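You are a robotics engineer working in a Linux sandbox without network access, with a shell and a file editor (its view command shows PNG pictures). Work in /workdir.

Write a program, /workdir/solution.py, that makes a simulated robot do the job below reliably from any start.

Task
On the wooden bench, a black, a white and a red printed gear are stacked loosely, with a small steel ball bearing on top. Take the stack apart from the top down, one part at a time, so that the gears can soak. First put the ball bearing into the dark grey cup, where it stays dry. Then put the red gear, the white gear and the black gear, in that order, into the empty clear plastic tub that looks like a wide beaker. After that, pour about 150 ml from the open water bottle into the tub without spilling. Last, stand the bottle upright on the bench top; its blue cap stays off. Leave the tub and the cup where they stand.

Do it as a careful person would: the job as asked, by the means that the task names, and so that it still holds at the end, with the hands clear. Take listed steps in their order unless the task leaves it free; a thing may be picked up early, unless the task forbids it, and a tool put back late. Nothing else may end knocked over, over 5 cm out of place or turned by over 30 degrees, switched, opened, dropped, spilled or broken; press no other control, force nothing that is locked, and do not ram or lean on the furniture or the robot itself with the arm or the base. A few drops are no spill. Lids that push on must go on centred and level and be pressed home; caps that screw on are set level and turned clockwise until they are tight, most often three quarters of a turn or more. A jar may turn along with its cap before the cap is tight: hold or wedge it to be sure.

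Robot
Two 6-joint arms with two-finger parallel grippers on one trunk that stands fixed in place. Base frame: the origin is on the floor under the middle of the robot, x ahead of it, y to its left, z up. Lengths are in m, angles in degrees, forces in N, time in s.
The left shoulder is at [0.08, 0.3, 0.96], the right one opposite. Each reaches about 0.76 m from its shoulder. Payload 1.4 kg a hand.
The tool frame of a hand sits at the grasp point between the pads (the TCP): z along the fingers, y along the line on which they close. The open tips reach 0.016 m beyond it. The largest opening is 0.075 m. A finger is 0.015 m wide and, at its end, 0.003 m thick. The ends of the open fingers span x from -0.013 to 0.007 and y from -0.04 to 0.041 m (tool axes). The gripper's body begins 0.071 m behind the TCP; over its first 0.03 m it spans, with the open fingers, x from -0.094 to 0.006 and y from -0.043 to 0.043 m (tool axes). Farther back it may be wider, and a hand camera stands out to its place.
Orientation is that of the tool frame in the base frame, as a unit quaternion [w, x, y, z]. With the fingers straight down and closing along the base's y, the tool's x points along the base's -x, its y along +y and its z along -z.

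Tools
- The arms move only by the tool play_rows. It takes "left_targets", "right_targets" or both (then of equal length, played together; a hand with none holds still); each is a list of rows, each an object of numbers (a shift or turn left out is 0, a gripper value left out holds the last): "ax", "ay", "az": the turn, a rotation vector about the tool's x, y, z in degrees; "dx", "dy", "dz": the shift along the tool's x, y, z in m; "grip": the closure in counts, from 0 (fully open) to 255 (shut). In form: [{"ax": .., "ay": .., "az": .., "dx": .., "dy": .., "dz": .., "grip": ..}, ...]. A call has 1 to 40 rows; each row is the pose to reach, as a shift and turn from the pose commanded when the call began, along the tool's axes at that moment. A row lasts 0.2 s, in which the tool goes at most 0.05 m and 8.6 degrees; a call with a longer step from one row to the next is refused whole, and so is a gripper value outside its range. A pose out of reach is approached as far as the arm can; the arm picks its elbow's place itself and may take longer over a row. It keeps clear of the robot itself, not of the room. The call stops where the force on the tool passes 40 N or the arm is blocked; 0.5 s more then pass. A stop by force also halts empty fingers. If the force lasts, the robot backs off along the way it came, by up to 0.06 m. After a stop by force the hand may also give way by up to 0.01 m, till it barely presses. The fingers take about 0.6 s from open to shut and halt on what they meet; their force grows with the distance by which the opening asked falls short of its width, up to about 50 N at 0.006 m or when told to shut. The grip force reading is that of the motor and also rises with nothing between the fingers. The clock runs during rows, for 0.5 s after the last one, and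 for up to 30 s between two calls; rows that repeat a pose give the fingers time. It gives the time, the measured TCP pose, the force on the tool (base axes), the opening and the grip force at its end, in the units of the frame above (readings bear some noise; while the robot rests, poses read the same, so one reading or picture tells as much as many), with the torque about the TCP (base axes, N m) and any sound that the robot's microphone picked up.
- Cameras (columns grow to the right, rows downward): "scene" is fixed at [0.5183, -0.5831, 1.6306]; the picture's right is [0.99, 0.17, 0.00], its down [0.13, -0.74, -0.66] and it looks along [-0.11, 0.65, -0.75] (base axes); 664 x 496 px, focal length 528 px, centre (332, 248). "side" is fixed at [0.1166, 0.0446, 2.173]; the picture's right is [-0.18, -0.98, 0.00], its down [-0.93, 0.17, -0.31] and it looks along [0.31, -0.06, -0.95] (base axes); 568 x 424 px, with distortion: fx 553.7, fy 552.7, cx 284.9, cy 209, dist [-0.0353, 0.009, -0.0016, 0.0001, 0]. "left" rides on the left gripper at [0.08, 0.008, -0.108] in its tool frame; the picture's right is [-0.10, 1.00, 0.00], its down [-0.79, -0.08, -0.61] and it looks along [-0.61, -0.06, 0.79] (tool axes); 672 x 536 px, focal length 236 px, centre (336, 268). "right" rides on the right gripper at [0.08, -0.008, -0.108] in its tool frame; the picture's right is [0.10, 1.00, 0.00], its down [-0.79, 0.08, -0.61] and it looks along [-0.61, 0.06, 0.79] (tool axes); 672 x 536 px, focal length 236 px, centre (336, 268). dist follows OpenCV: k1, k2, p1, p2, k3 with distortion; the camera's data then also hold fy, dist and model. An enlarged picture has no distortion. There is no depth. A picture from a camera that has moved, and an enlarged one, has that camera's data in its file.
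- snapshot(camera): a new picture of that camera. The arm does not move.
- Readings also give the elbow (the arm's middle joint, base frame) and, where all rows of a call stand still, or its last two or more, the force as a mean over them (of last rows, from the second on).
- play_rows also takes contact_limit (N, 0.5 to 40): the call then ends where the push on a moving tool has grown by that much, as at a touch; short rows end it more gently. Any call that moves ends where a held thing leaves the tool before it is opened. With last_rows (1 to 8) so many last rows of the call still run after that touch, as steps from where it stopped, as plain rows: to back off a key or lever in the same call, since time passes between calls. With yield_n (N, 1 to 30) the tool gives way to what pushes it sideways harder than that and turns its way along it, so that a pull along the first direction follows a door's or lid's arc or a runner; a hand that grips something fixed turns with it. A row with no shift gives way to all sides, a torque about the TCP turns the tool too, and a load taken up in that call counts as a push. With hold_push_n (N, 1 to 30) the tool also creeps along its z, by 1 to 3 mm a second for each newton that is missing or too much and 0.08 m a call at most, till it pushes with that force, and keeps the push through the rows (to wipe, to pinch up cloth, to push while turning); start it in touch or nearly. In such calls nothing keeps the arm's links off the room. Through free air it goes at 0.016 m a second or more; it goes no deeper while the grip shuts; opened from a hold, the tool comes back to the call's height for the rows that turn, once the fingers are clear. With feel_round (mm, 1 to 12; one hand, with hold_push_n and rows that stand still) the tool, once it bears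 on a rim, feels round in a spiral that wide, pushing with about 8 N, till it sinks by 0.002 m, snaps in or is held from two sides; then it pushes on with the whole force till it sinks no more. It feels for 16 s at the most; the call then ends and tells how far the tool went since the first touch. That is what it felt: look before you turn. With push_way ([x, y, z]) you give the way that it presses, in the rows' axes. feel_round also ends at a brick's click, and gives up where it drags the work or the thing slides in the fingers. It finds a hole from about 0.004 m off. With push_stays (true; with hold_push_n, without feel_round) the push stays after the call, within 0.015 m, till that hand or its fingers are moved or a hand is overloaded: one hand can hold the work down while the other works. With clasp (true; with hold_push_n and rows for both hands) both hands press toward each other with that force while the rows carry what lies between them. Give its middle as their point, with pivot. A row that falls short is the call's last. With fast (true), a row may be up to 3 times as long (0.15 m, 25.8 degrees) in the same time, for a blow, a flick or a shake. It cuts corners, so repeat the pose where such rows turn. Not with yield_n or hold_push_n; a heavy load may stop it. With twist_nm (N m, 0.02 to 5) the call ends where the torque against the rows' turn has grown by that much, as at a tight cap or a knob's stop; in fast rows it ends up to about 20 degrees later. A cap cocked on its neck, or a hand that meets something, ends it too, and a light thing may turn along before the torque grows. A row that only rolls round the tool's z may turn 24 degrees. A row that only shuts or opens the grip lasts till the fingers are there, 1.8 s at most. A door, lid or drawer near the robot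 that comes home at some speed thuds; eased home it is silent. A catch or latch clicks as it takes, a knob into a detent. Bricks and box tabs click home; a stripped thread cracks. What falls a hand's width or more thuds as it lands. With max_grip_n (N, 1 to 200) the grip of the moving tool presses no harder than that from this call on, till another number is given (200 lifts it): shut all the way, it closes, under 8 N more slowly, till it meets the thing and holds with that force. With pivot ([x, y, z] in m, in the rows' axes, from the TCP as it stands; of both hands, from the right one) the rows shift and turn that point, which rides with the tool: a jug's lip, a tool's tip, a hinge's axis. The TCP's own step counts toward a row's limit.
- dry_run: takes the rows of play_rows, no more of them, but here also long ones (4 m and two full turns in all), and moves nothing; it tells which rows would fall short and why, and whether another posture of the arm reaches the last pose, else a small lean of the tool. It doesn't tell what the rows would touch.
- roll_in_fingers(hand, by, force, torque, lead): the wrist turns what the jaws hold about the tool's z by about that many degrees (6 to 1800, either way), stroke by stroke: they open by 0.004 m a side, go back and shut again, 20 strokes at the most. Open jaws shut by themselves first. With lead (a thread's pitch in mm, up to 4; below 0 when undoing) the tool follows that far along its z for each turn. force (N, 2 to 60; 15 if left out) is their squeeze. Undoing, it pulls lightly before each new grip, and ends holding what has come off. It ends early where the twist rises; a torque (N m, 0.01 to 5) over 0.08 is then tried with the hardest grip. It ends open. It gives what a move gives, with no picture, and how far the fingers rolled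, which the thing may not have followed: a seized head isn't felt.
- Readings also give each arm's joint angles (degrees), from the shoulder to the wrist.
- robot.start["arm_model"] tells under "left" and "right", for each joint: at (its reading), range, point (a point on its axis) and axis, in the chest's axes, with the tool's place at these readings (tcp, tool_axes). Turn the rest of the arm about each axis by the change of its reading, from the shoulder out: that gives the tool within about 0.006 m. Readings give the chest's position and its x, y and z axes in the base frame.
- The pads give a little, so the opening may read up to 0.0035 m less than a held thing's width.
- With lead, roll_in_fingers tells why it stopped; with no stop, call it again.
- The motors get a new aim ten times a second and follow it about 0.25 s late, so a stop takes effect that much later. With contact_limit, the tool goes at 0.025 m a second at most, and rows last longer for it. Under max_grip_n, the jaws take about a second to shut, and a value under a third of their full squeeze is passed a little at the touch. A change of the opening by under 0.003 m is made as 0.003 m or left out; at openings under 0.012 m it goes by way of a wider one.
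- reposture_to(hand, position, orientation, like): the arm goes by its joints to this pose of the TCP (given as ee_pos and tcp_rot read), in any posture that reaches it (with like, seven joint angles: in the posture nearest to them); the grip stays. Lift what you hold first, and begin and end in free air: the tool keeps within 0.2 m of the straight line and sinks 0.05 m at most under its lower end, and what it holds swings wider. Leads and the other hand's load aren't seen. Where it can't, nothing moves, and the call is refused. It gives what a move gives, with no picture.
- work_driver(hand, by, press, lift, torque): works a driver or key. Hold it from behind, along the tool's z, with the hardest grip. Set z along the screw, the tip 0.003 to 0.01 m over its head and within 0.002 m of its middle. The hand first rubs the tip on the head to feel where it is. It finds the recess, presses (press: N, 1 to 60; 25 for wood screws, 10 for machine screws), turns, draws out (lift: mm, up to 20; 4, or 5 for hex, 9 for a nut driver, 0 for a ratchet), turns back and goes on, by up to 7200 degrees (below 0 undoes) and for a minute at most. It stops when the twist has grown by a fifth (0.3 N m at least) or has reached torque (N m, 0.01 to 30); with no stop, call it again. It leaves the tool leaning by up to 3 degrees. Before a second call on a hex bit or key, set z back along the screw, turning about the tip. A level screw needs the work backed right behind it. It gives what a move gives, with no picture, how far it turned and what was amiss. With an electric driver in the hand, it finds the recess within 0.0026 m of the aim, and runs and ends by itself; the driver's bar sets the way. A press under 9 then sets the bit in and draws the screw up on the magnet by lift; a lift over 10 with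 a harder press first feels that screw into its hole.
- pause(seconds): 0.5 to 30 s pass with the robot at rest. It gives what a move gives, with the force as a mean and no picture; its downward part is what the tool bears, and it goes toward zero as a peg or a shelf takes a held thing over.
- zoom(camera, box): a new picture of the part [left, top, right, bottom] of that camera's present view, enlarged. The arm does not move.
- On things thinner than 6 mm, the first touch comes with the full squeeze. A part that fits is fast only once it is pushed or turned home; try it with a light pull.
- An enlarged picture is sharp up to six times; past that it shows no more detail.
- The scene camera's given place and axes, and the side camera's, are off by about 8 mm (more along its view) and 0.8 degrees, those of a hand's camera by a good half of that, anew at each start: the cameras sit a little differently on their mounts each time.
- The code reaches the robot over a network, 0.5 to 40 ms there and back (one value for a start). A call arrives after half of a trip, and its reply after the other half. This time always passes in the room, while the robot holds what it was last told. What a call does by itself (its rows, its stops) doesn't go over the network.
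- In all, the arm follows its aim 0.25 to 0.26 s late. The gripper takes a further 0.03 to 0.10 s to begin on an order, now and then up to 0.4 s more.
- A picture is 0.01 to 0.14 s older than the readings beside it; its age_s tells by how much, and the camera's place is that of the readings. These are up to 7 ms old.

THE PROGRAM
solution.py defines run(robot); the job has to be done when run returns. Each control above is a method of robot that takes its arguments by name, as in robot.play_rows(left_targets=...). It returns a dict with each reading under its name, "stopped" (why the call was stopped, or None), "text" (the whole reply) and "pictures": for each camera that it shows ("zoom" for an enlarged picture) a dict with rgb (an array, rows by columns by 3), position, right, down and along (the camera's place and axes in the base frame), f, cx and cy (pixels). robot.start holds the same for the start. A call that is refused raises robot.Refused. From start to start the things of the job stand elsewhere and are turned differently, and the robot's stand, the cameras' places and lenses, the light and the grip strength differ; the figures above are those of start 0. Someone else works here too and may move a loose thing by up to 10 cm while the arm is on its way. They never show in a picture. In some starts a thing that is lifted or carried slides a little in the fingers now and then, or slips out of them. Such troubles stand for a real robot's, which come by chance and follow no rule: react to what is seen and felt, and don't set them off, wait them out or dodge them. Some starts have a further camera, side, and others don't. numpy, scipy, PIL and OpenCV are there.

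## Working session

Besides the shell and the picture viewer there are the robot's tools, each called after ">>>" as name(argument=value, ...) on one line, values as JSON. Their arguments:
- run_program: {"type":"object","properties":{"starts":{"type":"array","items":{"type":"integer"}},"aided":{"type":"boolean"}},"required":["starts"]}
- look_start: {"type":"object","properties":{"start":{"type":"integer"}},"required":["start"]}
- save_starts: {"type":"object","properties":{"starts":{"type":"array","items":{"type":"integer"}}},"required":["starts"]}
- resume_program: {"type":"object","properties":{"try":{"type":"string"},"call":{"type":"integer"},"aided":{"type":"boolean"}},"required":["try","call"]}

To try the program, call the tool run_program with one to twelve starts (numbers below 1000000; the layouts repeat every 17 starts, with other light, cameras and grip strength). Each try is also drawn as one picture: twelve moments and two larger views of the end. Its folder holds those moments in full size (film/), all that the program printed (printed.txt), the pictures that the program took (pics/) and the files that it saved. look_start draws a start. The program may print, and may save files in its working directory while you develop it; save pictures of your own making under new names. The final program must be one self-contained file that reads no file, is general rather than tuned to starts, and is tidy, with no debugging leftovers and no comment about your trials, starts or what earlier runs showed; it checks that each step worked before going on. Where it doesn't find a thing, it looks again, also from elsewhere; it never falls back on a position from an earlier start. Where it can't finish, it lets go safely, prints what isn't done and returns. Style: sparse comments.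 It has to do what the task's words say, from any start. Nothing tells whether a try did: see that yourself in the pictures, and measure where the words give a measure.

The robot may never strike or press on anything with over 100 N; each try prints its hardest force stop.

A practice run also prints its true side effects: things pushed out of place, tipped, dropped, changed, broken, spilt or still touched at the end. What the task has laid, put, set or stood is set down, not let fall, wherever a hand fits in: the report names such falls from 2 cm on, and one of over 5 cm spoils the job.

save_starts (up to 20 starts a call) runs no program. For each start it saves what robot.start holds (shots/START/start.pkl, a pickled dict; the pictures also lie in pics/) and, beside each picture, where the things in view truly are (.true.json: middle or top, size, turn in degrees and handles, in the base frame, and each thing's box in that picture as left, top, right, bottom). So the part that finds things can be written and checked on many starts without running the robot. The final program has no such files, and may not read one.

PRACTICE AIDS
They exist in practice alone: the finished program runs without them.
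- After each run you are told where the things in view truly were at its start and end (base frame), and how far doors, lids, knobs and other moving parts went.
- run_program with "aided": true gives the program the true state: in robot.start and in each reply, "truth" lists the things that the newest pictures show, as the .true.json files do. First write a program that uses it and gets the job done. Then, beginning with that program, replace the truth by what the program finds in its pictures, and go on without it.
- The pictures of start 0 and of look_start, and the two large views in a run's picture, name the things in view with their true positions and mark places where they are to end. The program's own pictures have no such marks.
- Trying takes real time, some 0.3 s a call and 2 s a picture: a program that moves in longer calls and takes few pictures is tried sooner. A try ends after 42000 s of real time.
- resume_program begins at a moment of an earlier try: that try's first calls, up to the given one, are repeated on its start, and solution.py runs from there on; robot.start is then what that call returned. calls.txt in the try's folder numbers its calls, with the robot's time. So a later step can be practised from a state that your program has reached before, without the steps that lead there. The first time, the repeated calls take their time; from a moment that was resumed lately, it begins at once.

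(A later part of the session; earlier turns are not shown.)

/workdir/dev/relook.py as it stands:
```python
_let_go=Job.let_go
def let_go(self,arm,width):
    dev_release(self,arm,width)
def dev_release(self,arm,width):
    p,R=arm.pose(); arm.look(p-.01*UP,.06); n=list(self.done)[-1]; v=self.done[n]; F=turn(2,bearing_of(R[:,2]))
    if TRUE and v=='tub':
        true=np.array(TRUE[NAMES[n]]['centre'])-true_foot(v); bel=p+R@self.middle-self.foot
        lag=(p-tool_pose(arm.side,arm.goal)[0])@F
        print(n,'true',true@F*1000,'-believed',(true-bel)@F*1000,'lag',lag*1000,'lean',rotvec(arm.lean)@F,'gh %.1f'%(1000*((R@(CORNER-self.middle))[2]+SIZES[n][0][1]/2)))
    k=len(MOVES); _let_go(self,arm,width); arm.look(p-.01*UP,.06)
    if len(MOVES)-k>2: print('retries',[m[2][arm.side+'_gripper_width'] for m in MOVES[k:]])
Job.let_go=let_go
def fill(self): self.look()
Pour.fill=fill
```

```bash
cd /workdir/dev; wc -l k.py v0.py s.py a.py pl.py j2.py po.py j3.py hook.py relook.py nopour.py
```

```text
  189 k.py
  179 v0.py
   47 s.py
  179 a.py
   53 pl.py
  165 j2.py
   73 po.py
  319 j3.py
   54 hook.py
   14 relook.py
    2 nopour.py
 1274 total
```

```bash
cd /workdir/dev; cat k.py v0.py s.py
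```

```text
"""Take the gear stack apart, put the gears to soak and pour 150 ml of water on them."""
import cv2
import numpy as np
from scipy import ndimage
from scipy.optimize import least_squares
from scipy.spatial.transform import Rotation

BENCH = 0.85
UP = np.array([0.0, 0.0, 1.0])
OPEN = 0.075


# ---------------------------------------------------------------- geometry

def turn(axis, degrees):
    """Rotation matrices about the x, y or z axis."""
    a = np.radians(np.asarray(degrees, float))
    i, j = (axis + 1) % 3, (axis + 2) % 3
    m = np.zeros(a.shape + (3, 3))
    m[..., axis, axis] = 1
    m[..., i, i] = m[..., j, j] = np.cos(a)
    m[..., j, i], m[..., i, j] = np.sin(a), -np.sin(a)
    return m


def rotation(vector):
    return Rotation.from_rotvec(vector, degrees=True).as_matrix()


def rotvec(matrix):
    return Rotation.from_matrix(matrix).as_rotvec(degrees=True)


def facing(heading, tilt):
    """Tool axes with a level closing line and the fingers leaning forward from straight down."""
    return turn(2, heading) @ turn(1, 180 - np.asarray(tilt, float))


def norm(v):
    return np.linalg.norm(v, axis=-1)


def unit(v):
    return v / np.maximum(norm(v), 1e-12)[..., None]


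def bearing_of(v):
    return np.degrees(np.arctan2(v[..., 1], v[..., 0]))


def choices(*ranges):
    return [a.ravel() for a in np.meshgrid(*ranges, indexing="ij")]


def place(p, R, points):
    """Tool-frame points in the base frame, for one pose or many."""
    return p[..., None, :] + points @ np.swapaxes(R, -1, -2)


# ---------------------------------------------------------------- the arm's body

UPPER, FORE, FORE_BEND, WRIST = 0.264, 0.2522, 13.76, 0.074
WRIST_TO_TCP = np.array([0.044, 0.0, 0.1663])
LOW = np.array([-140.0, -84, 30, -85, -84, -114])
HIGH = np.array([140.0, 114, 170, 85, 84, 114])
TIP = np.array([0.0, 0.0, 0.016])

FINGER_EDGE = np.array(
    [(6, z) for z in (16, 8, 0, *range(-6, -40, -3), -45, -55, -66)] + list(np.linspace((-6, 16), (-51, -36), 18))
    + [(-62, -43), (-78, -49), (-95, -52), (-95, -68), (-20, -30), (-20, -55), (-50, -60)]) / 1000
PALM = np.array(
    [(x, y, -76, 14) for x in (-84, -58, -30, -4) for y in (-34, 0, 34)]
    + [(-44, 0, z, 32) for z in (-105, -130, -155, -180)] + [(-83, 0, -97, 20)]
    + [(x, 0, -116, 12) for x in (0, 17, 34, 51, 68)] + [(87, 0, -116, 26)]) / 1000


def finger_points(opening):
    x, z = FINGER_EDGE.T
    thick = np.interp(z, [-0.055, -0.014, 0.016], [0.025, 0.0075, 0.003])
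    return np.concatenate([np.c_[x, s * (opening / 2 + t), z] for s in (-1, 1) for t in (0 * thick, thick)])


def shoulder(side):
    return np.array([0.06, 0.3 if side == "left" else -0.3, 0.96])


def joints_for(side, p, R):
    """Joint angles for tool poses, and how far (degrees) they stay inside their ranges."""
    w = p - R @ WRIST_TO_TCP - shoulder(side)
    a1 = bearing_of(w)
    m = turn(2, -a1) @ R
    a5 = -np.degrees(np.arcsin(np.clip(m[..., 1, 2], -1, 1)))
    a6 = np.degrees(np.arctan2(m[..., 1, 0], m[..., 1, 1]))
    pitch = (np.degrees(np.arctan2(m[..., 0, 2], m[..., 2, 2])) + 60) % 360 - 60
    x = norm(w[..., :2]) - 0.02 - WRIST * np.sin(np.radians(pitch))
    z = w[..., 2] - WRIST * np.cos(np.radians(pitch))
    c = (x * x + z * z - UPPER ** 2 - FORE ** 2) / (2 * UPPER * FORE)
    bend = np.arccos(np.clip(c, -1, 1))
    a2 = np.degrees(np.arctan2(x, z) - np.arctan2(FORE * np.sin(bend), UPPER + FORE * np.cos(bend)))
    a3 = np.degrees(bend) + FORE_BEND
    q = np.stack([a1, a2, a3, pitch - a2 - a3, a5, a6], -1)
    return q, np.minimum(q - LOW, HIGH - q).min(-1)


def chain(side, q):
    """Elbow, wrist joint, wrist centre, wrist axes and the tool's pose at these joint angles."""
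    yaw = turn(2, q[..., 0])
    elbow = shoulder(side) + 0.02 * yaw[..., 0] + UPPER * (yaw @ turn(1, q[..., 1]))[..., 2]
    joint = elbow + FORE * (yaw @ turn(1, q[..., 1] + q[..., 2] - FORE_BEND))[..., 2]
    axes = yaw @ turn(1, q[..., 1:4].sum(-1))
    centre = joint + WRIST * axes[..., 2]
    R = axes @ turn(0, q[..., 4]) @ turn(2, q[..., 5])
    return elbow, joint, centre, axes, centre + R @ WRIST_TO_TCP, R


def tool_pose(side, q):
    return chain(side, q)[4:]


def arm_balls(side, q):
    """Centres and radii of balls that cover the arm up to the fingers' roots."""
    elbow, joint, centre, axes, p, R = chain(side, q)
    links = [elbow + t * (joint - elbow) for t in (0.0, 0.3, 0.55, 0.8, 1.0)]
    links += [centre - d * axes[..., 0] for d in (0.055, 0.08)] + [(joint + centre) / 2 - 0.03 * axes[..., 0]]
    radii = np.r_[0.05, 0.045, 0.045, 0.045, 0.048, 0.038, 0.038, 0.04, PALM[:, 3]]
    return np.concatenate([np.stack(links, -2), place(p, R, PALM[:, :3])], -2), radii


def gap_to_posts(points, radii, posts):
    """Least distance from balls to upright cylinders (x, y, radius, top)."""
    gap = np.full(points.shape[:-2], 1.0)
    for x, y, r, top in posts:
        out = np.hypot(points[..., 0] - x, points[..., 1] - y) - r
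        over = points[..., 2] - top
        d = np.where((out > 0) & (over > 0), np.hypot(out, over), np.maximum(out, over))
        gap = np.minimum(gap, (d - radii).min(-1))
    return gap


def gap_to_balls(points, radii, others, other_radii):
    squares = (points ** 2).sum(-1)[..., None] + (others ** 2).sum(-1) - 2 * points @ others.T
    return (np.sqrt(np.maximum(squares, 0)) - radii[:, None] - other_radii).min((-2, -1))


def line(q0, q1, step=2.0):
    n = int(np.ceil(np.abs(q1 - q0).max() / step)) + 1
    return np.linspace(q0, q1, max(n, 2))


def route(side, q0, q1, gap, need=0.02):
    """A short joint path with room around it; gap(q) gives the room at many postures."""
    rng = np.random.default_rng(0)
    ends = gap(np.array([q0, q1]))

    def cost(a, b):
        q = line(a, b, 2.5)
        p = tool_pose(side, q)[0]
        floor = np.full(len(q), need)
        for end, room in zip((q0, q1), ends):
            floor = np.minimum(floor, room - 0.002 + 0.15 * norm(p - tool_pose(side, end)[0]))
        room = gap(q)
        if (room < floor).any():
            return np.inf
        length = norm(np.diff(p, axis=0)) + norm(np.diff(q, axis=0)) * 0.001
        return (length * (1 + (0.05 / np.maximum(room[1:], 0.008)) ** 2)).sum() + 0.03

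    best, path = cost(q0, q1), [q0, q1]
    if gap(line(q0, q1)).min() > 0.05:
        return path
    for spread in (12.0, 25.0, 40.0):
        mix = np.clip(rng.uniform(-0.3, 1.3, (400, 1)), 0, 1)
        vias = q0 + mix * (q1 - q0) + rng.normal(size=(400, 6)) * spread * [0.7, 1, 1, 1, 0.5, 0.5]
        vias = np.clip(vias, LOW, HIGH)
        vias = vias[gap(vias) > need + 0.01][:70]
        there = np.array([cost(q0, v) for v in vias])
        back = np.array([cost(v, q1) for v in vias])
        for i in np.argsort(there)[:7]:
            for j in np.argsort(back)[:7]:
                if there[i] + back[j] < best:
                    total = there[i] + cost(vias[i], vias[j]) + back[j]
                    if total < best:
                        best, path = total, [q0, vias[i], vias[j], q1]
        for v, total in zip(vias, there + back):
            if total < best:
                best, path = total, [q0, v, q1]
        if np.isfinite(best):
            return path
    return None

# ---------------------------------------------------------------- pictures

def smooth(image, sigma):
    return cv2.GaussianBlur(image.astype(np.float32), (0, 0), sigma)


class View:
    """A picture with its camera."""

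    def __init__(self, picture):
        self.rgb = picture["rgb"]
        self.eye = np.array(picture["position"], float)
        self.axes = np.array([picture["right"], picture["down"], picture["along"]], float)
        self.f, self.centre = picture["f"], np.array([picture["cx"], picture["cy"]])
        self.size = np.array(self.rgb.shape[1::-1])
        self.layers = {}

    def pixel(self, points):
        d = (points - self.eye) @ self.axes.T
        return self.centre + self.f * d[..., :2] / np.maximum(d[..., 2:], 1e-3)

    def ray(self, pixels):
        d = (pixels - self.centre) / self.f
        return unit(d @ self.axes[:2] + self.axes[2])

    def layer(self, name, blur):
        """A blurred log-colour channel. The layer haze is warm where wood shows, bare or through clear plastic."""
        key = name, round(max(blur, 0.7), 1)
        if not self.layers:
            r, g, b = np.moveaxis(np.log(smooth(self.rgb, 0.6) + 8), 2, 0)
            self.layers = {"warm": r - b, "red": r - g, "light": g, "pale": b, "dark": -r}
        if key not in self.layers and name == "haze":
            wood = self.wood()
            image = smooth(self.layers["warm"] * wood, key[1]) / np.maximum(smooth(wood, key[1]), 1e-3)
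            self.layers[key] = np.where(wood, image, np.float32("nan"))
        elif key not in self.layers:
            self.layers[key] = smooth(self.layers[name], key[1])
        return self.layers[key]

    def wood(self):
        if "wood" not in self.layers:
            warm = self.layer("warm", 1.2)
            brown = np.abs(self.layer("red", 1.2) - 0.39 * warm) < 0.09
            usual = np.percentile(np.r_[warm[brown & (warm > 0.38)], 0.6], 65)
            mask = brown & (warm > 0.47 * usual) & (warm < 1.35 * usual)
            self.layers["wood"] = ndimage.binary_erosion(mask, iterations=2, border_value=1)
        return self.layers["wood"]

    def sample(self, image, points):
        uv = (self.pixel(points) - 0.5).astype(np.float32)
        flat = uv.reshape(-1, uv.shape[-2], 2)
        return cv2.remap(image, flat, None, cv2.INTER_LINEAR, borderMode=cv2.BORDER_CONSTANT,
                         borderValue=np.nan).reshape(uv.shape[:-1])


def ring(radius, z, start=0, end=360, n=48):
    """Points and tangents of an arc; angle 0 faces the camera."""
    a = np.radians(start + (end - start) * (np.arange(n) + 0.5) / n)
    return np.c_[radius * np.cos(a), radius * np.sin(a), z + 0 * a], np.c_[-np.sin(a), np.cos(a), 0 * a]


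def flanks(eye, low, high, n=12):
    """The two outlines of a cone between (radius, z) low and high, and the angle at which they lie."""
    slope = (high[0] - low[0]) / (high[1] - low[1])
    a = np.arccos(np.clip((low[0] + slope * (eye[2] - low[1])) / eye[0], -1, 1))
    r, z = np.linspace(low, high, 2 * n + 1)[1::2].T
    points = np.concatenate([np.c_[r * np.cos(a), s * r * np.sin(a), z] for s in (1, -1)])
    tangents = np.concatenate([np.tile([slope * np.cos(a), s * slope * np.sin(a), 1], (n, 1)) for s in (1, -1)])
    return (points, tangents), np.degrees(a)


def edge(eye, curve, layer, step, across=None, rough=0.0):
    """A curve across which a layer rises by about step, outwards or along the direction across."""
    points, tangents = curve
    n = unit(np.cross(tangents, points - eye))
    out = points * [1, 1, 0] if across is None else across
    return points, n * np.sign((n * out).sum(-1))[:, None], layer, step, rough


class Shape:
    """Edges of a round thing that stands on its origin; build(eye) lists them for a camera in its x-z plane."""

    def __init__(self, build, middle, grain, size):
        self.build, self.middle, self.grain, self.size = build, middle, grain, size

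    def rate(self, view, middles, axes, width):
        """How well the edges lie on the picture's, for many poses; about 0.4 for a good fit."""
        to_eye = ((view.eye - middles)[:, None] @ axes)[:, 0]
        R = axes @ turn(2, bearing_of(to_eye))
        feet = middles - self.middle * axes[..., 2]
        eye = np.array([norm(to_eye[:, :2]).mean(), 0, to_eye[:, 2].mean() + self.middle])
        scale = view.f / norm(to_eye).mean()
        width = max(width, 1.0 / scale)
        total, count = 0, 0
        for points, n, layer, step, rough in self.build(eye):
            span = max(width, rough)
            image = view.layer(layer, 0.6 * span * scale)
            rise = (view.sample(image, place(feet, R, points + span * n))
                    - view.sample(image, place(feet, R, points - span * n))) / step
            total, count = total + np.nan_to_num(rise / (1 + np.abs(rise))).sum(-1), count + len(points)
        return total / count


def climb(score, start, spread, widths, n=128, rounds=5):
    """Cross-entropy search from coarse to fine; score(x, width) rates many rows at once."""
    rng = np.random.default_rng(0)
    mean, cov = np.array(start, float), np.diag(np.square(spread, dtype=float))
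    for width in widths:
        for _ in range(rounds):
            x = rng.multivariate_normal(mean, cov, n, method="eigh")
            x[0] = mean
            best = x[np.argsort(-score(x, width))[:n // 8]]
            d = best - mean
            mean, cov = best.mean(0), 0.6 * d.T @ d / len(d) + 0.4 * cov
        cov = 1.5 * cov
    return mean, float(score(mean[None], widths[-1])[0])


def peaks(points, scores, apart, count):
    chosen = []
    for i in np.argsort(-scores):
        if all(norm(points[i] - points[j]) > apart for j in chosen):
            chosen.append(i)
            if len(chosen) == count:
                break
    return chosen


def locate(view, shape, foot, axes=np.eye(3), reach=0.02, depth=0.01, lean=3.0, tries=3):
    """Fits a shape near a guess. Gives its foot, its axes and the fit's score."""
    middle = foot + shape.middle * axes[:, 2]
    ray = unit(middle - view.eye)
    across = unit(np.cross(ray, view.axes[1]))
    frame = np.array([across, np.cross(ray, across), ray])
    distance = norm(middle - view.eye)

    def poses(x):
        middles = view.eye + (1 + x[:, 2:3] / distance) * (x[:, :2] @ frame[:2] + distance * ray)
        return middles, axes @ turn(0, x[:, 3]) @ turn(1, x[:, 4])

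    def score(x, width):
        doubt = (x[:, 2] / depth) ** 2 + (x[:, 3] ** 2 + x[:, 4] ** 2) / lean ** 2
        return shape.rate(view, *poses(x), width) - 0.001 * doubt

    grain = max(shape.grain, distance / view.f)
    ticks = np.arange(-int(reach / grain), int(reach / grain) + 1) * grain
    deep = min(grain * distance / shape.size, depth)
    grid = np.stack(np.meshgrid(ticks, ticks, [0, -deep, deep] if deep < depth else [0], 0, 0), -1).reshape(-1, 5)
    widths = grain / np.array([1, 2, 4, 8])
    spread = [grain / 2, grain / 2, deep, lean * 0.7, lean * 0.7]
    fits = [climb(score, grid[i], spread, widths[:2], 64, 4)
            for i in peaks(grid[:, :2], score(grid, grain), 2.5 * grain, tries)]
    x, best = climb(score, max(fits, key=lambda fit: fit[1])[0], np.array(spread) / 2, widths[1:])
    middles, leaned = poses(x[None])
    return middles[0] - shape.middle * leaned[0, :, 2], leaned[0], best


def on_level(view, shape, guess, reach, depth, lean):
    """Fits a shape that stands as high as the guess. Gives the fit's score and the foot."""
    foot, axes, fit = locate(view, shape, guess, reach=reach, depth=depth, lean=lean)
    ray = foot + shape.middle * axes[:, 2] - view.eye
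    return fit, view.eye + ray * (guess[2] + shape.middle - view.eye[2]) / ray[2] - shape.middle * UP


def search(view, shape, z, count=3):
    """The likeliest feet of a shape that stands at this height anywhere on the front of the bench."""
    feet, scores = [], []
    for x, y in zip(*choices((0.36, 0.57), np.arange(-0.48, 0.4, 0.16))):
        grain = max(shape.grain, 1.2 * norm(view.eye - [x + 0.1, y + 0.08, z]) / view.f)
        tile = np.c_[(*choices(np.arange(x, x + 0.21, grain), np.arange(y, y + 0.16, grain), [z]),)]
        uv = view.pixel(tile + shape.middle * UP)
        tile = tile[((uv > 0) & (uv < view.size)).all(-1)]
        if len(tile):
            feet.append(tile)
            scores.append(shape.rate(view, tile + shape.middle * UP, np.eye(3)[None], 0.7 * grain))
    if not feet:
        return []
    feet, scores = np.concatenate(feet), np.concatenate(scores)
    return [feet[i] for i in peaks(feet, scores, shape.size / 2, count)]


# ---------------------------------------------------------------- the things

def bearing_edges(eye):
    return [edge(eye, ring(0.0088, 0.007), "light", 1), edge(eye, ring(0.0064, 0.007, n=32), "dark", 1),
            edge(eye, ring(0.011, 0.007, 90, 270, 24), "warm", 0.5)]


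def cup_edges(eye):
    sides, a = flanks(eye, (0.0315, 0), (0.035, 0.075))
    return [edge(eye, sides, "warm", 0.4), edge(eye, ring(0.035, 0.075, a, 360 - a, 36), "warm", 0.4),
            edge(eye, ring(0.0315, 0, -a, a, 24), "warm", 0.4), edge(eye, ring(0.0328, 0.075, -80, 80, 32), "light", 0.5)]


def tub_edges(eye):
    sides, a = flanks(eye, (0.0415, 0.003), (0.049, 0.075))
    return [edge(eye, ring(0.049, 0.075, n=96), "haze", 0.05), edge(eye, sides, "haze", 0.05),
            edge(eye, ring(0.0384, 0.003, n=48), "haze", 0.04)]


def bottle_edges(eye):
    sides, a = flanks(eye, (0.033, 0.038), (0.033, 0.1135), 20)
    lower, band, upper = (ring(0.033, z, 8 - a, a - 8, 24) for z in (0.038, 0.102, 0.1135))
    return [edge(eye, sides, "warm", 0.3), edge(eye, lower, "light", 0.3, UP), edge(eye, band, "warm", -0.7, UP),
            edge(eye, upper, "warm", 0.7, UP), edge(eye, ring(0.0163, 0.1705), "warm", 0.7)]


def neck_edges(eye):
    band, upper = (ring(0.033, z, -65, 65, 20) for z in (-0.0685, -0.057))
    return [edge(eye, ring(0.016, 0, -110, 110), "warm", 0.7), edge(eye, band, "warm", -0.7, UP), edge(eye, upper, "warm", 0.7, UP)]


def gear(radius, height, layer, step):
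    def edges(eye):
        sides, a = flanks(eye, (radius - 0.0003, 0.001), (radius - 0.0003, height - 0.001))
        return [edge(eye, sides, layer, step, rough=0.0005),
                edge(eye, ring(radius - 0.002, height, a, 360 - a, 28), layer, step, rough=0.0012),
                edge(eye, ring(radius - 0.002, 0, -a, a, 28), layer, step, rough=0.0012)]
    return Shape(edges, height / 2, 0.0025, radius)


SHAPES = {"bearing": Shape(bearing_edges, 0.007, 0.0012, 0.01), "cup": Shape(cup_edges, 0.05, 0.003, 0.04),
          "tub": Shape(tub_edges, 0.05, 0.003, 0.05), "bottle": Shape(bottle_edges, 0.1, 0.004, 0.06),
          "neck": Shape(neck_edges, 0, 0.0015, 0.017), "red": gear(0.022, 0.017, "red", -0.7),
          "white": gear(0.026, 0.017, "pale", -0.5), "black": gear(0.03, 0.011, "dark", -0.7)}
LEAST_FIT = {"cup": 0.2, "tub": 0.1, "bottle": 0.17, "red": 0.2, "white": 0.25, "black": 0.25, "bearing": 0.15}
```

```bash
cd /workdir/dev; cat a.py pl.py j2.py
```

```text
# ---------------------------------------------------------------- the arm

SLACK = np.array([0.15, 0.6, 0.3, 0.26, 0.22, 0.2])
WIGGLE = np.outer([1.6, -1.6, 1.6, -1.6, 1.2, -1.2, 0.7, -0.7, 0, 0], [0.25, 0.9, -0.55, 0.45, 0.35, 0.3])


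class Trouble(Exception):
    """A step can't go on as planned."""


class Slipped(Trouble):
    """The held thing has left the fingers."""


class Lost(Trouble):
    """A thing isn't seen where it was."""


class Moved(Trouble):
    """A thing is seen some way from where it was."""


def zoom_on(robot, camera, view, point, radius):
    """An enlarged picture of the ball of this radius round a point."""
    half = np.clip(view.f * radius / norm(point - view.eye) / view.size[1], 1 / 12, 0.5) * view.size
    middle = np.clip(view.pixel(point), half, view.size - half)
    box = np.clip(np.round([middle - half, middle + half]), 0, view.size).astype(int)
    return View(robot.zoom(camera=camera, box=box.ravel().tolist())["pictures"]["zoom"])


class Scene:
    """The fixed camera."""

    def __init__(self, robot):
        self.robot, self.camera, self.offset = robot, View(robot.start["pictures"]["scene"]), np.zeros(3)

    def look(self, point, radius):
        return zoom_on(self.robot, "scene", self.camera, point, radius)


def sweep(p0, R0, p1, R1, n=24):
    t = np.linspace(0, 1, n)[:, None]
    return p0 + t * (p1 - p0), R0 @ rotation(t * rotvec(R0.T @ R1))


class Arm:
    """One arm. Its poses are the readings, turned by the lean that its camera last found."""

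    def __init__(self, robot, side):
        self.robot, self.side, self.reply = robot, side, robot.start
        self.aim = p, R = self.read()
        self.slack, self.lean, self.shift, self.offset = np.zeros(6), np.eye(3), np.zeros(3), np.zeros(3)
        self.sag, self.goal, self.home, self.way_out = np.zeros(6), np.zeros(6), None, None
        self.load = np.zeros((0, 4))
        self.camera = View(robot.start["pictures"][side])
        self.eye, self.eye_axes = (self.camera.eye - p) @ R, self.camera.axes @ R

    def read(self):
        w, x, y, z = self.reply[self.side + "_tcp_rot"]
        return np.array(self.reply[self.side + "_ee_pos"], float), Rotation.from_quat([x, y, z, w]).as_matrix()

    def pose(self):
        p, R = self.read()
        return p, self.lean @ R

    def posture(self):
        return joints_for(self.side, *self.pose())[0]

    def width(self):
        return self.reply[self.side + "_gripper_width"]

    def balls(self, q):
        """Balls that cover the arm and what it carries."""
        balls, radii = arm_balls(self.side, q)
        return np.concatenate([balls, place(*tool_pose(self.side, q), self.load[:, :3])], -2), np.r_[radii, self.load[:, 3]]

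    def play(self, rows, **options):
        try:
            self.reply = self.robot.play_rows(**{self.side + "_targets": rows}, **options)
        except self.robot.Refused as refusal:
            return str(refusal)
        return self.reply["stopped"] or ("out of reach" in self.reply["text"] and "out of reach")

    def follow(self, qs, pace=1.0, gain=1.0, fine=False, **options):
        """Runs along a joint path, leading each joint by its sag, which is learnt with this gain, and by its slack.

        A fine move ends with a fading wiggle that frees the joints from their friction.
        """
        here = joints_for(self.side, *self.read())[0]
        sag = np.clip(joints_for(self.side, *self.aim)[0] - here - SLACK * self.slack, -7, 7)
        self.sag, self.goal = self.sag + gain * (sag - self.sag), self.goal + gain * (here - self.goal)
        p, R = tool_pose(self.side, np.array(qs))
        qs = np.r_[[self.goal], joints_for(self.side, p, self.lean.T @ R)[0]]
        p, R = tool_pose(self.side, qs)
        steps = np.maximum(norm(np.diff(p, axis=0)) / 0.03, norm(rotvec(np.swapaxes(R[:-1], 1, 2) @ R[1:])) / 6)
        way = np.r_[0, np.cumsum(steps + 1e-9)]
        t = np.linspace(0, 1, int(np.ceil(1.3 * way[-1] / pace)) + 1)[1:]
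        aims = []
        for q in np.array([np.interp(way[-1] * (0.4 * t + 0.6 * t * t * (3 - 2 * t)), way, q) for q in qs.T]).T:
            self.slack, self.goal = np.clip(self.slack + (q - self.goal) / 0.15, -1, 1), q
            aims.append(tool_pose(self.side, q + self.sag + SLACK * self.slack))
        if fine:
            self.slack, aims = np.zeros(6), aims[:-1] + list(zip(*tool_pose(self.side, self.goal + self.sag + WIGGLE)))
        for k in range(0, len(aims), 40):
            p0, R0 = self.aim
            rows = [dict(zip(("dx", "dy", "dz", "ax", "ay", "az"), np.r_[(p - p0) @ R0, rotvec(R0.T @ R)].tolist()))
                    for p, R in aims[k:k + 40]]
            self.aim = aims[k + len(rows) - 1]
            stopped = self.play(rows, **options)
            if stopped:
                self.aim = self.read()
                raise (Slipped if "held thing" in stopped else Trouble)(f"the {self.side} arm was stopped: {stopped}")

    def slide(self, p, R=None, pace=1.0, **options):
        """Moves in a straight line."""
        p0, R0 = self.pose()
        self.follow(joints_for(self.side, *sweep(p0, R0, p, R0 if R is None else R))[0], pace, **options)

    def settle(self, p, R, within=0.001, pace=0.5, tries=5):
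        for _ in range(tries):
            p0, R0 = self.pose()
            if norm(p - p0) < within and norm(rotvec(R0.T @ R)) < 800 * within:
                break
            self.slide(p, R, pace, gain=1.0 if self.slack.any() else 0.6, fine=True)

    def grip(self, opening, **options):
        self.play([{"grip": int(round(255 * (1 - np.clip(opening / OPEN, 0, 1))))}], **options)
        return self.width()

    def mounted(self, view, p, R):
        view.eye, view.axes = p + R @ (self.eye - self.shift), self.eye_axes @ R.T
        return view

    def look(self, point, radius):
        view = zoom_on(self.robot, self.side, self.mounted(self.camera, *self.pose()), point, radius)
        R = view.axes.T @ self.eye_axes
        return self.mounted(view, view.eye - R @ self.eye, self.lean @ R)

    def find_fingers(self):
        """Finds how the camera sits on its mount from the fingers' edges."""
        p, R = self.pose()
        view = self.mounted(self.look(p + R @ [0, 0, 0.005], 0.05), np.zeros(3), np.eye(3))
        points, normals = [], []
        for s in (-1, 1):
            y = s * self.width() / 2
            for a, b, out, n in (((-0.008, y, 0.0134), (-0.0276, y, -0.012), (0, -s, 0), 16),
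                                 ((0.0065, y + s * 0.0027, 0.015), (0.0065, y + s * 0.0076, -0.012), (0, s, 0), 16),
                                 ((0.0065, y + s * 0.0005, 0.016), (0.0065, y + s * 0.002, 0.016), (1, 0, 1), 5)):
                normal = unit(np.cross(np.subtract(b, a), a - view.eye))
                points += list(np.linspace(a, b, n))
                normals += n * [normal * np.sign(normal @ out)]
        points, normals = np.array(points), np.array(normals)

        def score(x, width):
            at, blur = x[:, None] + points, 4 * width * view.f
            rise = sum(view.sample(image, at + width * normals) - view.sample(image, at - width * normals)
                       for image in (view.layer("light", blur), view.layer("warm", blur))) / 0.8
            return np.nan_to_num(rise / (1 + np.abs(rise))).mean(-1)

        grid = np.stack(np.meshgrid(*3 * [np.arange(-7, 8) * 0.002]), -1).reshape(-1, 3) - self.shift
        shift, fit = climb(score, grid[np.argmax(score(grid, 0.002))], 3 * [0.001], (0.001, 0.0005, 0.00025))
        if fit > 0.2:
            self.shift = self.shift + shift
        return fit

    def measure(self, shape, guess, reach, depth=0.012, lean=2.0, trust=(0.6, 0.6), least=0.17):
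        """Locates an upright thing and learns from its axis how the hand leans, in roll and in pitch."""
        view = self.look(guess + shape.middle * UP, 1.4 * shape.size + reach)
        foot, axes, fit = locate(view, shape, guess, reach=reach, depth=depth, lean=lean)
        middle = foot + shape.middle * axes[:, 2]
        if fit < least or norm(middle - shape.middle * UP - guess) > 1.5 * reach + depth:
            return None
        p, error = self.read()[0], np.degrees(np.cross(axes[:, 2], UP))
        pitch = (error @ view.axes[0]) * view.axes[0]
        fix = rotation(trust[0] * (error - pitch) + trust[1] * pitch)
        self.lean = fix @ self.lean
        return p + fix @ (middle - p) - shape.middle * UP


# ---------------------------------------------------------------- planning

SIZES = {"cup": [(0.036, 0.075)], "tub": [(0.05, 0.075)], "bottle": [(0.033, 0.145), (0.019, 0.188)],
         "black": [(0.03, 0.014)], "white": [(0.026, 0.02)], "red": [(0.022, 0.02)], "bearing": [(0.011, 0.007)]}
BOTTLE_BALLS = np.array([(0, 0, 0.02, 0.036), (0, 0, 0.055, 0.034), (0, 0, 0.09, 0.034), (0, 0, 0.12, 0.034),
                         (0, 0, 0.15, 0.024), (0, 0, 0.176, 0.018)])
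BOTTLE_OUTLINE = np.array([(0.033, z) for z in np.linspace(0, 0.125, 14)]
                          + list(np.linspace((0.0305, 0.134), (0.0135, 0.168), 8)) + [(0.017, 0.17), (0.0135, 0.188)])
PARTS = ("black", "white", "red", "bearing")
LEVEL = {"white": 0.014, "red": 0.034, "bearing": 0.054}
GRIP_HEIGHT = {"black": 0.004, "white": 0.0095, "red": 0.0095, "bearing": -0.0015}
GAPE = {"black": OPEN, "white": OPEN, "red": 0.068, "bearing": 0.034}
INSIDE = {"cup": (0.029, 0.0328), "tub": (0.0384, 0.0465)}
CORNER = np.array([0.006, 0.0, 0.016])
LIP, NECK = np.array([0.0135, 0.0, 0.188]), np.array([0.0, 0.0, 0.1705])


def over(foot, part, R, up):
    """Where the TCP is when the fingers' lowest corner is this far above its grip on a part."""
    return foot + (GRIP_HEIGHT[part] + up) * UP - R @ CORNER - 0.3 * up * R[..., 2] * [1, 1, 0]


def beside(foot, R, back):
    """Where the TCP is when it is this far short of its grip on the bottle."""
    return foot + (0.095 + 0.15 * back) * UP + (0.005 - back) * unit(R[..., 2] * [1, 1, 0])


def deepest(vessel, points):
    """The lowest height of an origin at which its points (many sets of them) clear a vessel's wall."""
    low, high = INSIDE[vessel]
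    out = norm(points[..., :2]) + (0.002 if vessel == "cup" else 0)
    lowest = np.where(out > high, 0.076, np.interp(out, [low, high], [0.0, 0.075]))
    return (lowest - points[..., 2]).max(-1)


def pour_path(tub, way, spin, hold, tips, spot=(-0.022, 0.0)):
    """Tool poses that tip the bottle, held at the pose hold in its own axes, towards the bearing way.

    Its lip comes over the spot (along and across the way), as low as the bottle and the hand clear the rim.
    """
    tips, way, spin = np.asarray(tips, float), turn(2, way)[..., None, :, :], turn(2, spin)[..., None, :, :]
    R, hand = turn(1, tips), np.r_[finger_points(0.063), PALM[:12, :3] + [-0.01, 0, 0.01]]
    hand = place(np.zeros(3), R @ spin, place(*hold, hand))
    bottle = place(np.zeros(3), R, np.insert(BOTTLE_OUTLINE, 1, 0, axis=1))
    feet = np.c_[spot[0] - np.interp(tips, [0, 20, 55, 75], [0.07, 0.04, 0.012, 0]), spot[1] + 0 * tips, 0 * tips] - R @ LIP
    rim = 0.08 + np.interp(tips, [45, 74], [0.025, 0])[:, None]
    lift = np.interp(tips, [0, 40], [0.11, 0.05]) - (feet[:, None] + bottle)[..., 2].min(-1)
    for points in (feet[:, None] + bottle, feet[:, None] + hand):
        lift = np.maximum(lift, (rim - np.maximum(norm(points[..., :2]) - 0.053, 0) - points[..., 2]).max(-1))
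    feet, R = tub + (way @ (feet + lift[..., None] * UP)[..., None])[..., 0], way @ R @ spin
    return feet + R @ hold[0], R @ hold[1]


class Bench:
    """Knows where the things stand, as the scene camera sees them; each arm adds its own offset."""

    def __init__(self, robot):
        self.robot, self.scene = robot, Scene(robot)
        self.arms = [Arm(robot, "left"), Arm(robot, "right")]
        self.at, self.fits, self.done, self.pile, self.back = {}, {}, {}, {}, None

    def other(self, arm):
        return self.arms[arm is self.arms[0]]

    # -- free space

    def posts(self, arm, skip=()):
        """The bench, the low and the tall clutter at its back, and the job's things."""
        back = self.back or 0.6
        posts = [(0.6, 0, 5, BENCH), (back + 5, 0, 5, BENCH + 0.045), (back + 5.13, 0, 5, BENCH + 0.35)]
        posts += [(x, y, r, z + h) for name, (x, y, z) in self.at.items() if name not in skip for r, h in SIZES[name]]
        return posts + np.insert(arm.offset, 2, 0)

    def room(self, arm, q, skip=(), opening=None, within=(), loaded=True):
        """Free space round the arm at many postures. The fingers may come close to the things within."""
        other, balls = self.other(arm), arm.balls(q) if loaded else arm_balls(arm.side, q)
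        fingers = place(*tool_pose(arm.side, q), finger_points(opening or arm.width()))
        return np.min([gap_to_posts(*balls, self.posts(arm, skip)),
                       gap_to_balls(*balls, *other.balls(other.posture())) - 0.06,
                       gap_to_posts(fingers, 0, self.posts(arm, (*skip, *within))[1 if within else 0:])], 0)

    def rate_poses(self, arm, p, R, **options):
        """Scores choices of a row of poses by their free space and by the joints' reserve."""
        q, margin = joints_for(arm.side, p, R)
        room, margin = self.room(arm, q, loaded=False, **options).min(-1), margin.min(-1)
        return np.minimum(room, 0.02) + 5 * np.minimum(room - 0.008, 0) + 0.001 * np.minimum(margin, 10) - (margin < 0)

    def travel(self, arm, p, R, pace=1.0):
        q, margin = joints_for(arm.side, p, R)
        path = margin > -3 and route(arm.side, arm.posture(), q, lambda q: self.room(arm, q), 0.025)
        if not path:
            raise Trouble(f"no way for the {arm.side} arm")
        arm.follow(np.concatenate([line(a, b, 1.0) for a, b in zip(path, path[1:])]), pace)

    def park(self, arm):
        if arm.way_out:
            (opening, p, R), arm.way_out = arm.way_out, None
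            if arm.width() < opening - 0.003:
                arm.grip(opening)
            arm.slide(p, R, 0.5)
        s = 1 if arm.side == "left" else -1
        p, arm.lean = np.array([0.28, 0.4 * s, 1.0]), np.eye(3)
        if norm(arm.pose()[0] - p) > 0.03:
            self.travel(arm, p, facing(10 * s, 20))

    def watch(self, arm, point, elevation, bearing, avoid=None):
        """Brings a hand's camera to a free place from which it looks at a point, best along this bearing."""
        aside, raised, lower, distance = choices(np.arange(-70, 71, 10), [0, 5], [0, 4, 8, 12], [0.34, 0.38, 0.42, 0.46])
        R, point = facing(bearing + aside, 75 - elevation + lower + raised), point + arm.offset
        eye = point - distance[:, None] * (turn(2, bearing + aside) @ turn(1, elevation - lower))[..., 0]
        p = eye - R @ arm.eye
        score = self.rate_poses(arm, p[:, None], R[:, None]) - 0.001 * (raised + lower) - 0.0003 * np.abs(aside)
        sight = np.linspace(eye, point, 12, axis=1)[:, :-2]
        score += np.minimum(gap_to_posts(sight, 0, self.posts(arm, ("tub",))[1:]), 0.05) - 0.03 * distance
        if avoid:
            score += 3 * np.minimum(gap_to_balls(*arm_balls(arm.side, joints_for(arm.side, p, R)[0]), *avoid), 0.085)
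        i = np.argmax(score)
        self.travel(arm, p[i], R[i], 0.7 if arm.home else 1.0)

    # -- finding

    def spot(self, camera, name, guess, reach):
        """Fits a thing near a guess and on its level. Gives the fit's score and the foot."""
        shape, guess = SHAPES[name], guess + camera.offset
        view = camera.look(guess + shape.middle * UP, 1.3 * shape.size + reach)
        lean = 1.0 if camera is self.scene else 3.0
        fit, foot = on_level(view, shape, guess, reach, 0.012 * lean, lean)
        return (fit if self.plausible(name, foot - camera.offset, view) else 0.0), foot - camera.offset

    def plausible(self, name, foot, view):
        if foot[0] > (self.back or 0.72) + 0.05:
            return False
        if name not in PARTS:
            return True
        if "cup" in self.at and norm(np.cross(self.at["cup"] + 0.06 * UP - view.eye, unit(foot - view.eye))) < 0.025:
            return False
        return all(norm((foot - self.at[n])[:2]) > SIZES[n][0][0] for n in self.at if n not in PARTS)

    def hunt(self, camera, name):
        """The likeliest places of a thing in all that a camera sees."""
        middle = self.at.get(name, np.array([0.55, 0, BENCH])) * [1, 1, 0] + BENCH * UP + camera.offset
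        if name == "bearing":
            views = (camera.look(middle + [x, y, 0], 0.11) for x, y in zip(*choices((0, -0.15, 0.15), (0, 0.17, -0.17))))
        else:
            views = [camera.look(middle, 10)]
        z = middle[2] + (0 if name == "bearing" else LEVEL.get(name, 0))
        for view in views:
            feet = [foot - camera.offset for foot in search(view, SHAPES[name], z, 8)]
            yield from [foot for foot in feet if self.plausible(name, foot, view)][:1 if name == "bearing" else 3]

    def cameras(self, arms, point):
        """The scene camera, then the hands' cameras from where they are and from above the point."""
        yield self.scene
        for arm in arms:
            if arm.home:
                yield arm
            for elevation, aside in ((55, 0), (40, 35)):
                self.watch(arm, point, elevation, bearing_of(point - shoulder(arm.side)) + aside)
                yield arm
            if not arm.home:
                self.park(arm)

    def find(self, name, guesses=(), arms=None):
        """Finds a thing where it is expected, else anywhere in view, else from elsewhere."""
        guesses = [self.at[name], *guesses] if name in self.at else list(guesses)
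        point = guesses[0] if guesses else np.array([0.53, 0.15 if name == "cup" else -0.12, BENCH])
        least, best = LEAST_FIT[name], (0.0, None)
        for camera in self.cameras(arms or self.arms[::1 if point[1] > 0 else -1], point):
            good = max(least, 0.7 * self.fits.get(name, 0.4))
            for places, reach in ((guesses, 0.02), (self.hunt(camera, name), 0.008)):
                for guess in places:
                    best = max(best, self.spot(camera, name, guess, reach), key=lambda found: found[0])
                    if best[0] > max(good, 0.3):
                        break
                if best[0] > good:
                    break
            if best[0] > least:
                self.fits[name], self.at[name] = best
                return
        raise Trouble(f"the {name} can't be found")

    def survey(self):
        """Finds all that is still needed or may be in the way."""
        for name in ("cup", "tub", "bottle"):
            self.find(name)
        gears = [name for name in ("red", "white", "black") if name not in self.done]
        if gears:
            self.find(gears[0])
            top = self.at[gears[0]] * [1, 1, 0] + BENCH * UP
            self.back = self.back or top[0] + 0.13
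            for name in gears[1:]:
                beneath = top + LEVEL.get(name, 0) * UP
                if name not in self.at or norm(self.at[name] - beneath) < 0.005:
                    self.at[name] = beneath
                else:
                    self.at[name] = max((self.spot(self.scene, name, guess, 0.01) for guess in (self.at[name], beneath)),
                                        key=lambda found: found[0])[1]
            if "bearing" not in self.done:
                self.find("bearing", [self.at["red"] + 0.02 * UP])
        for arm in self.arms:
            self.park(arm)

    def sight(self, arm, name, reach, **options):
        """Measures a thing with a hand's camera. A small surprise is the arm's offset, a large one a move."""
        foot = arm.measure(SHAPES[name], self.at[name] + arm.offset, reach, **options)
        if foot is None:
            raise Lost(f"the {arm.side} camera doesn't see the {name}")
        if not arm.offset.any():
            for each in self.arms:
                each.offset = foot - self.at[name]
        elif norm(foot - self.at[name] - arm.offset) < 0.025:
            arm.offset = foot - self.at[name]
        else:
            self.at[name] = foot - arm.offset
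            raise Moved(f"the {name} isn't where it was expected")
        return foot
```

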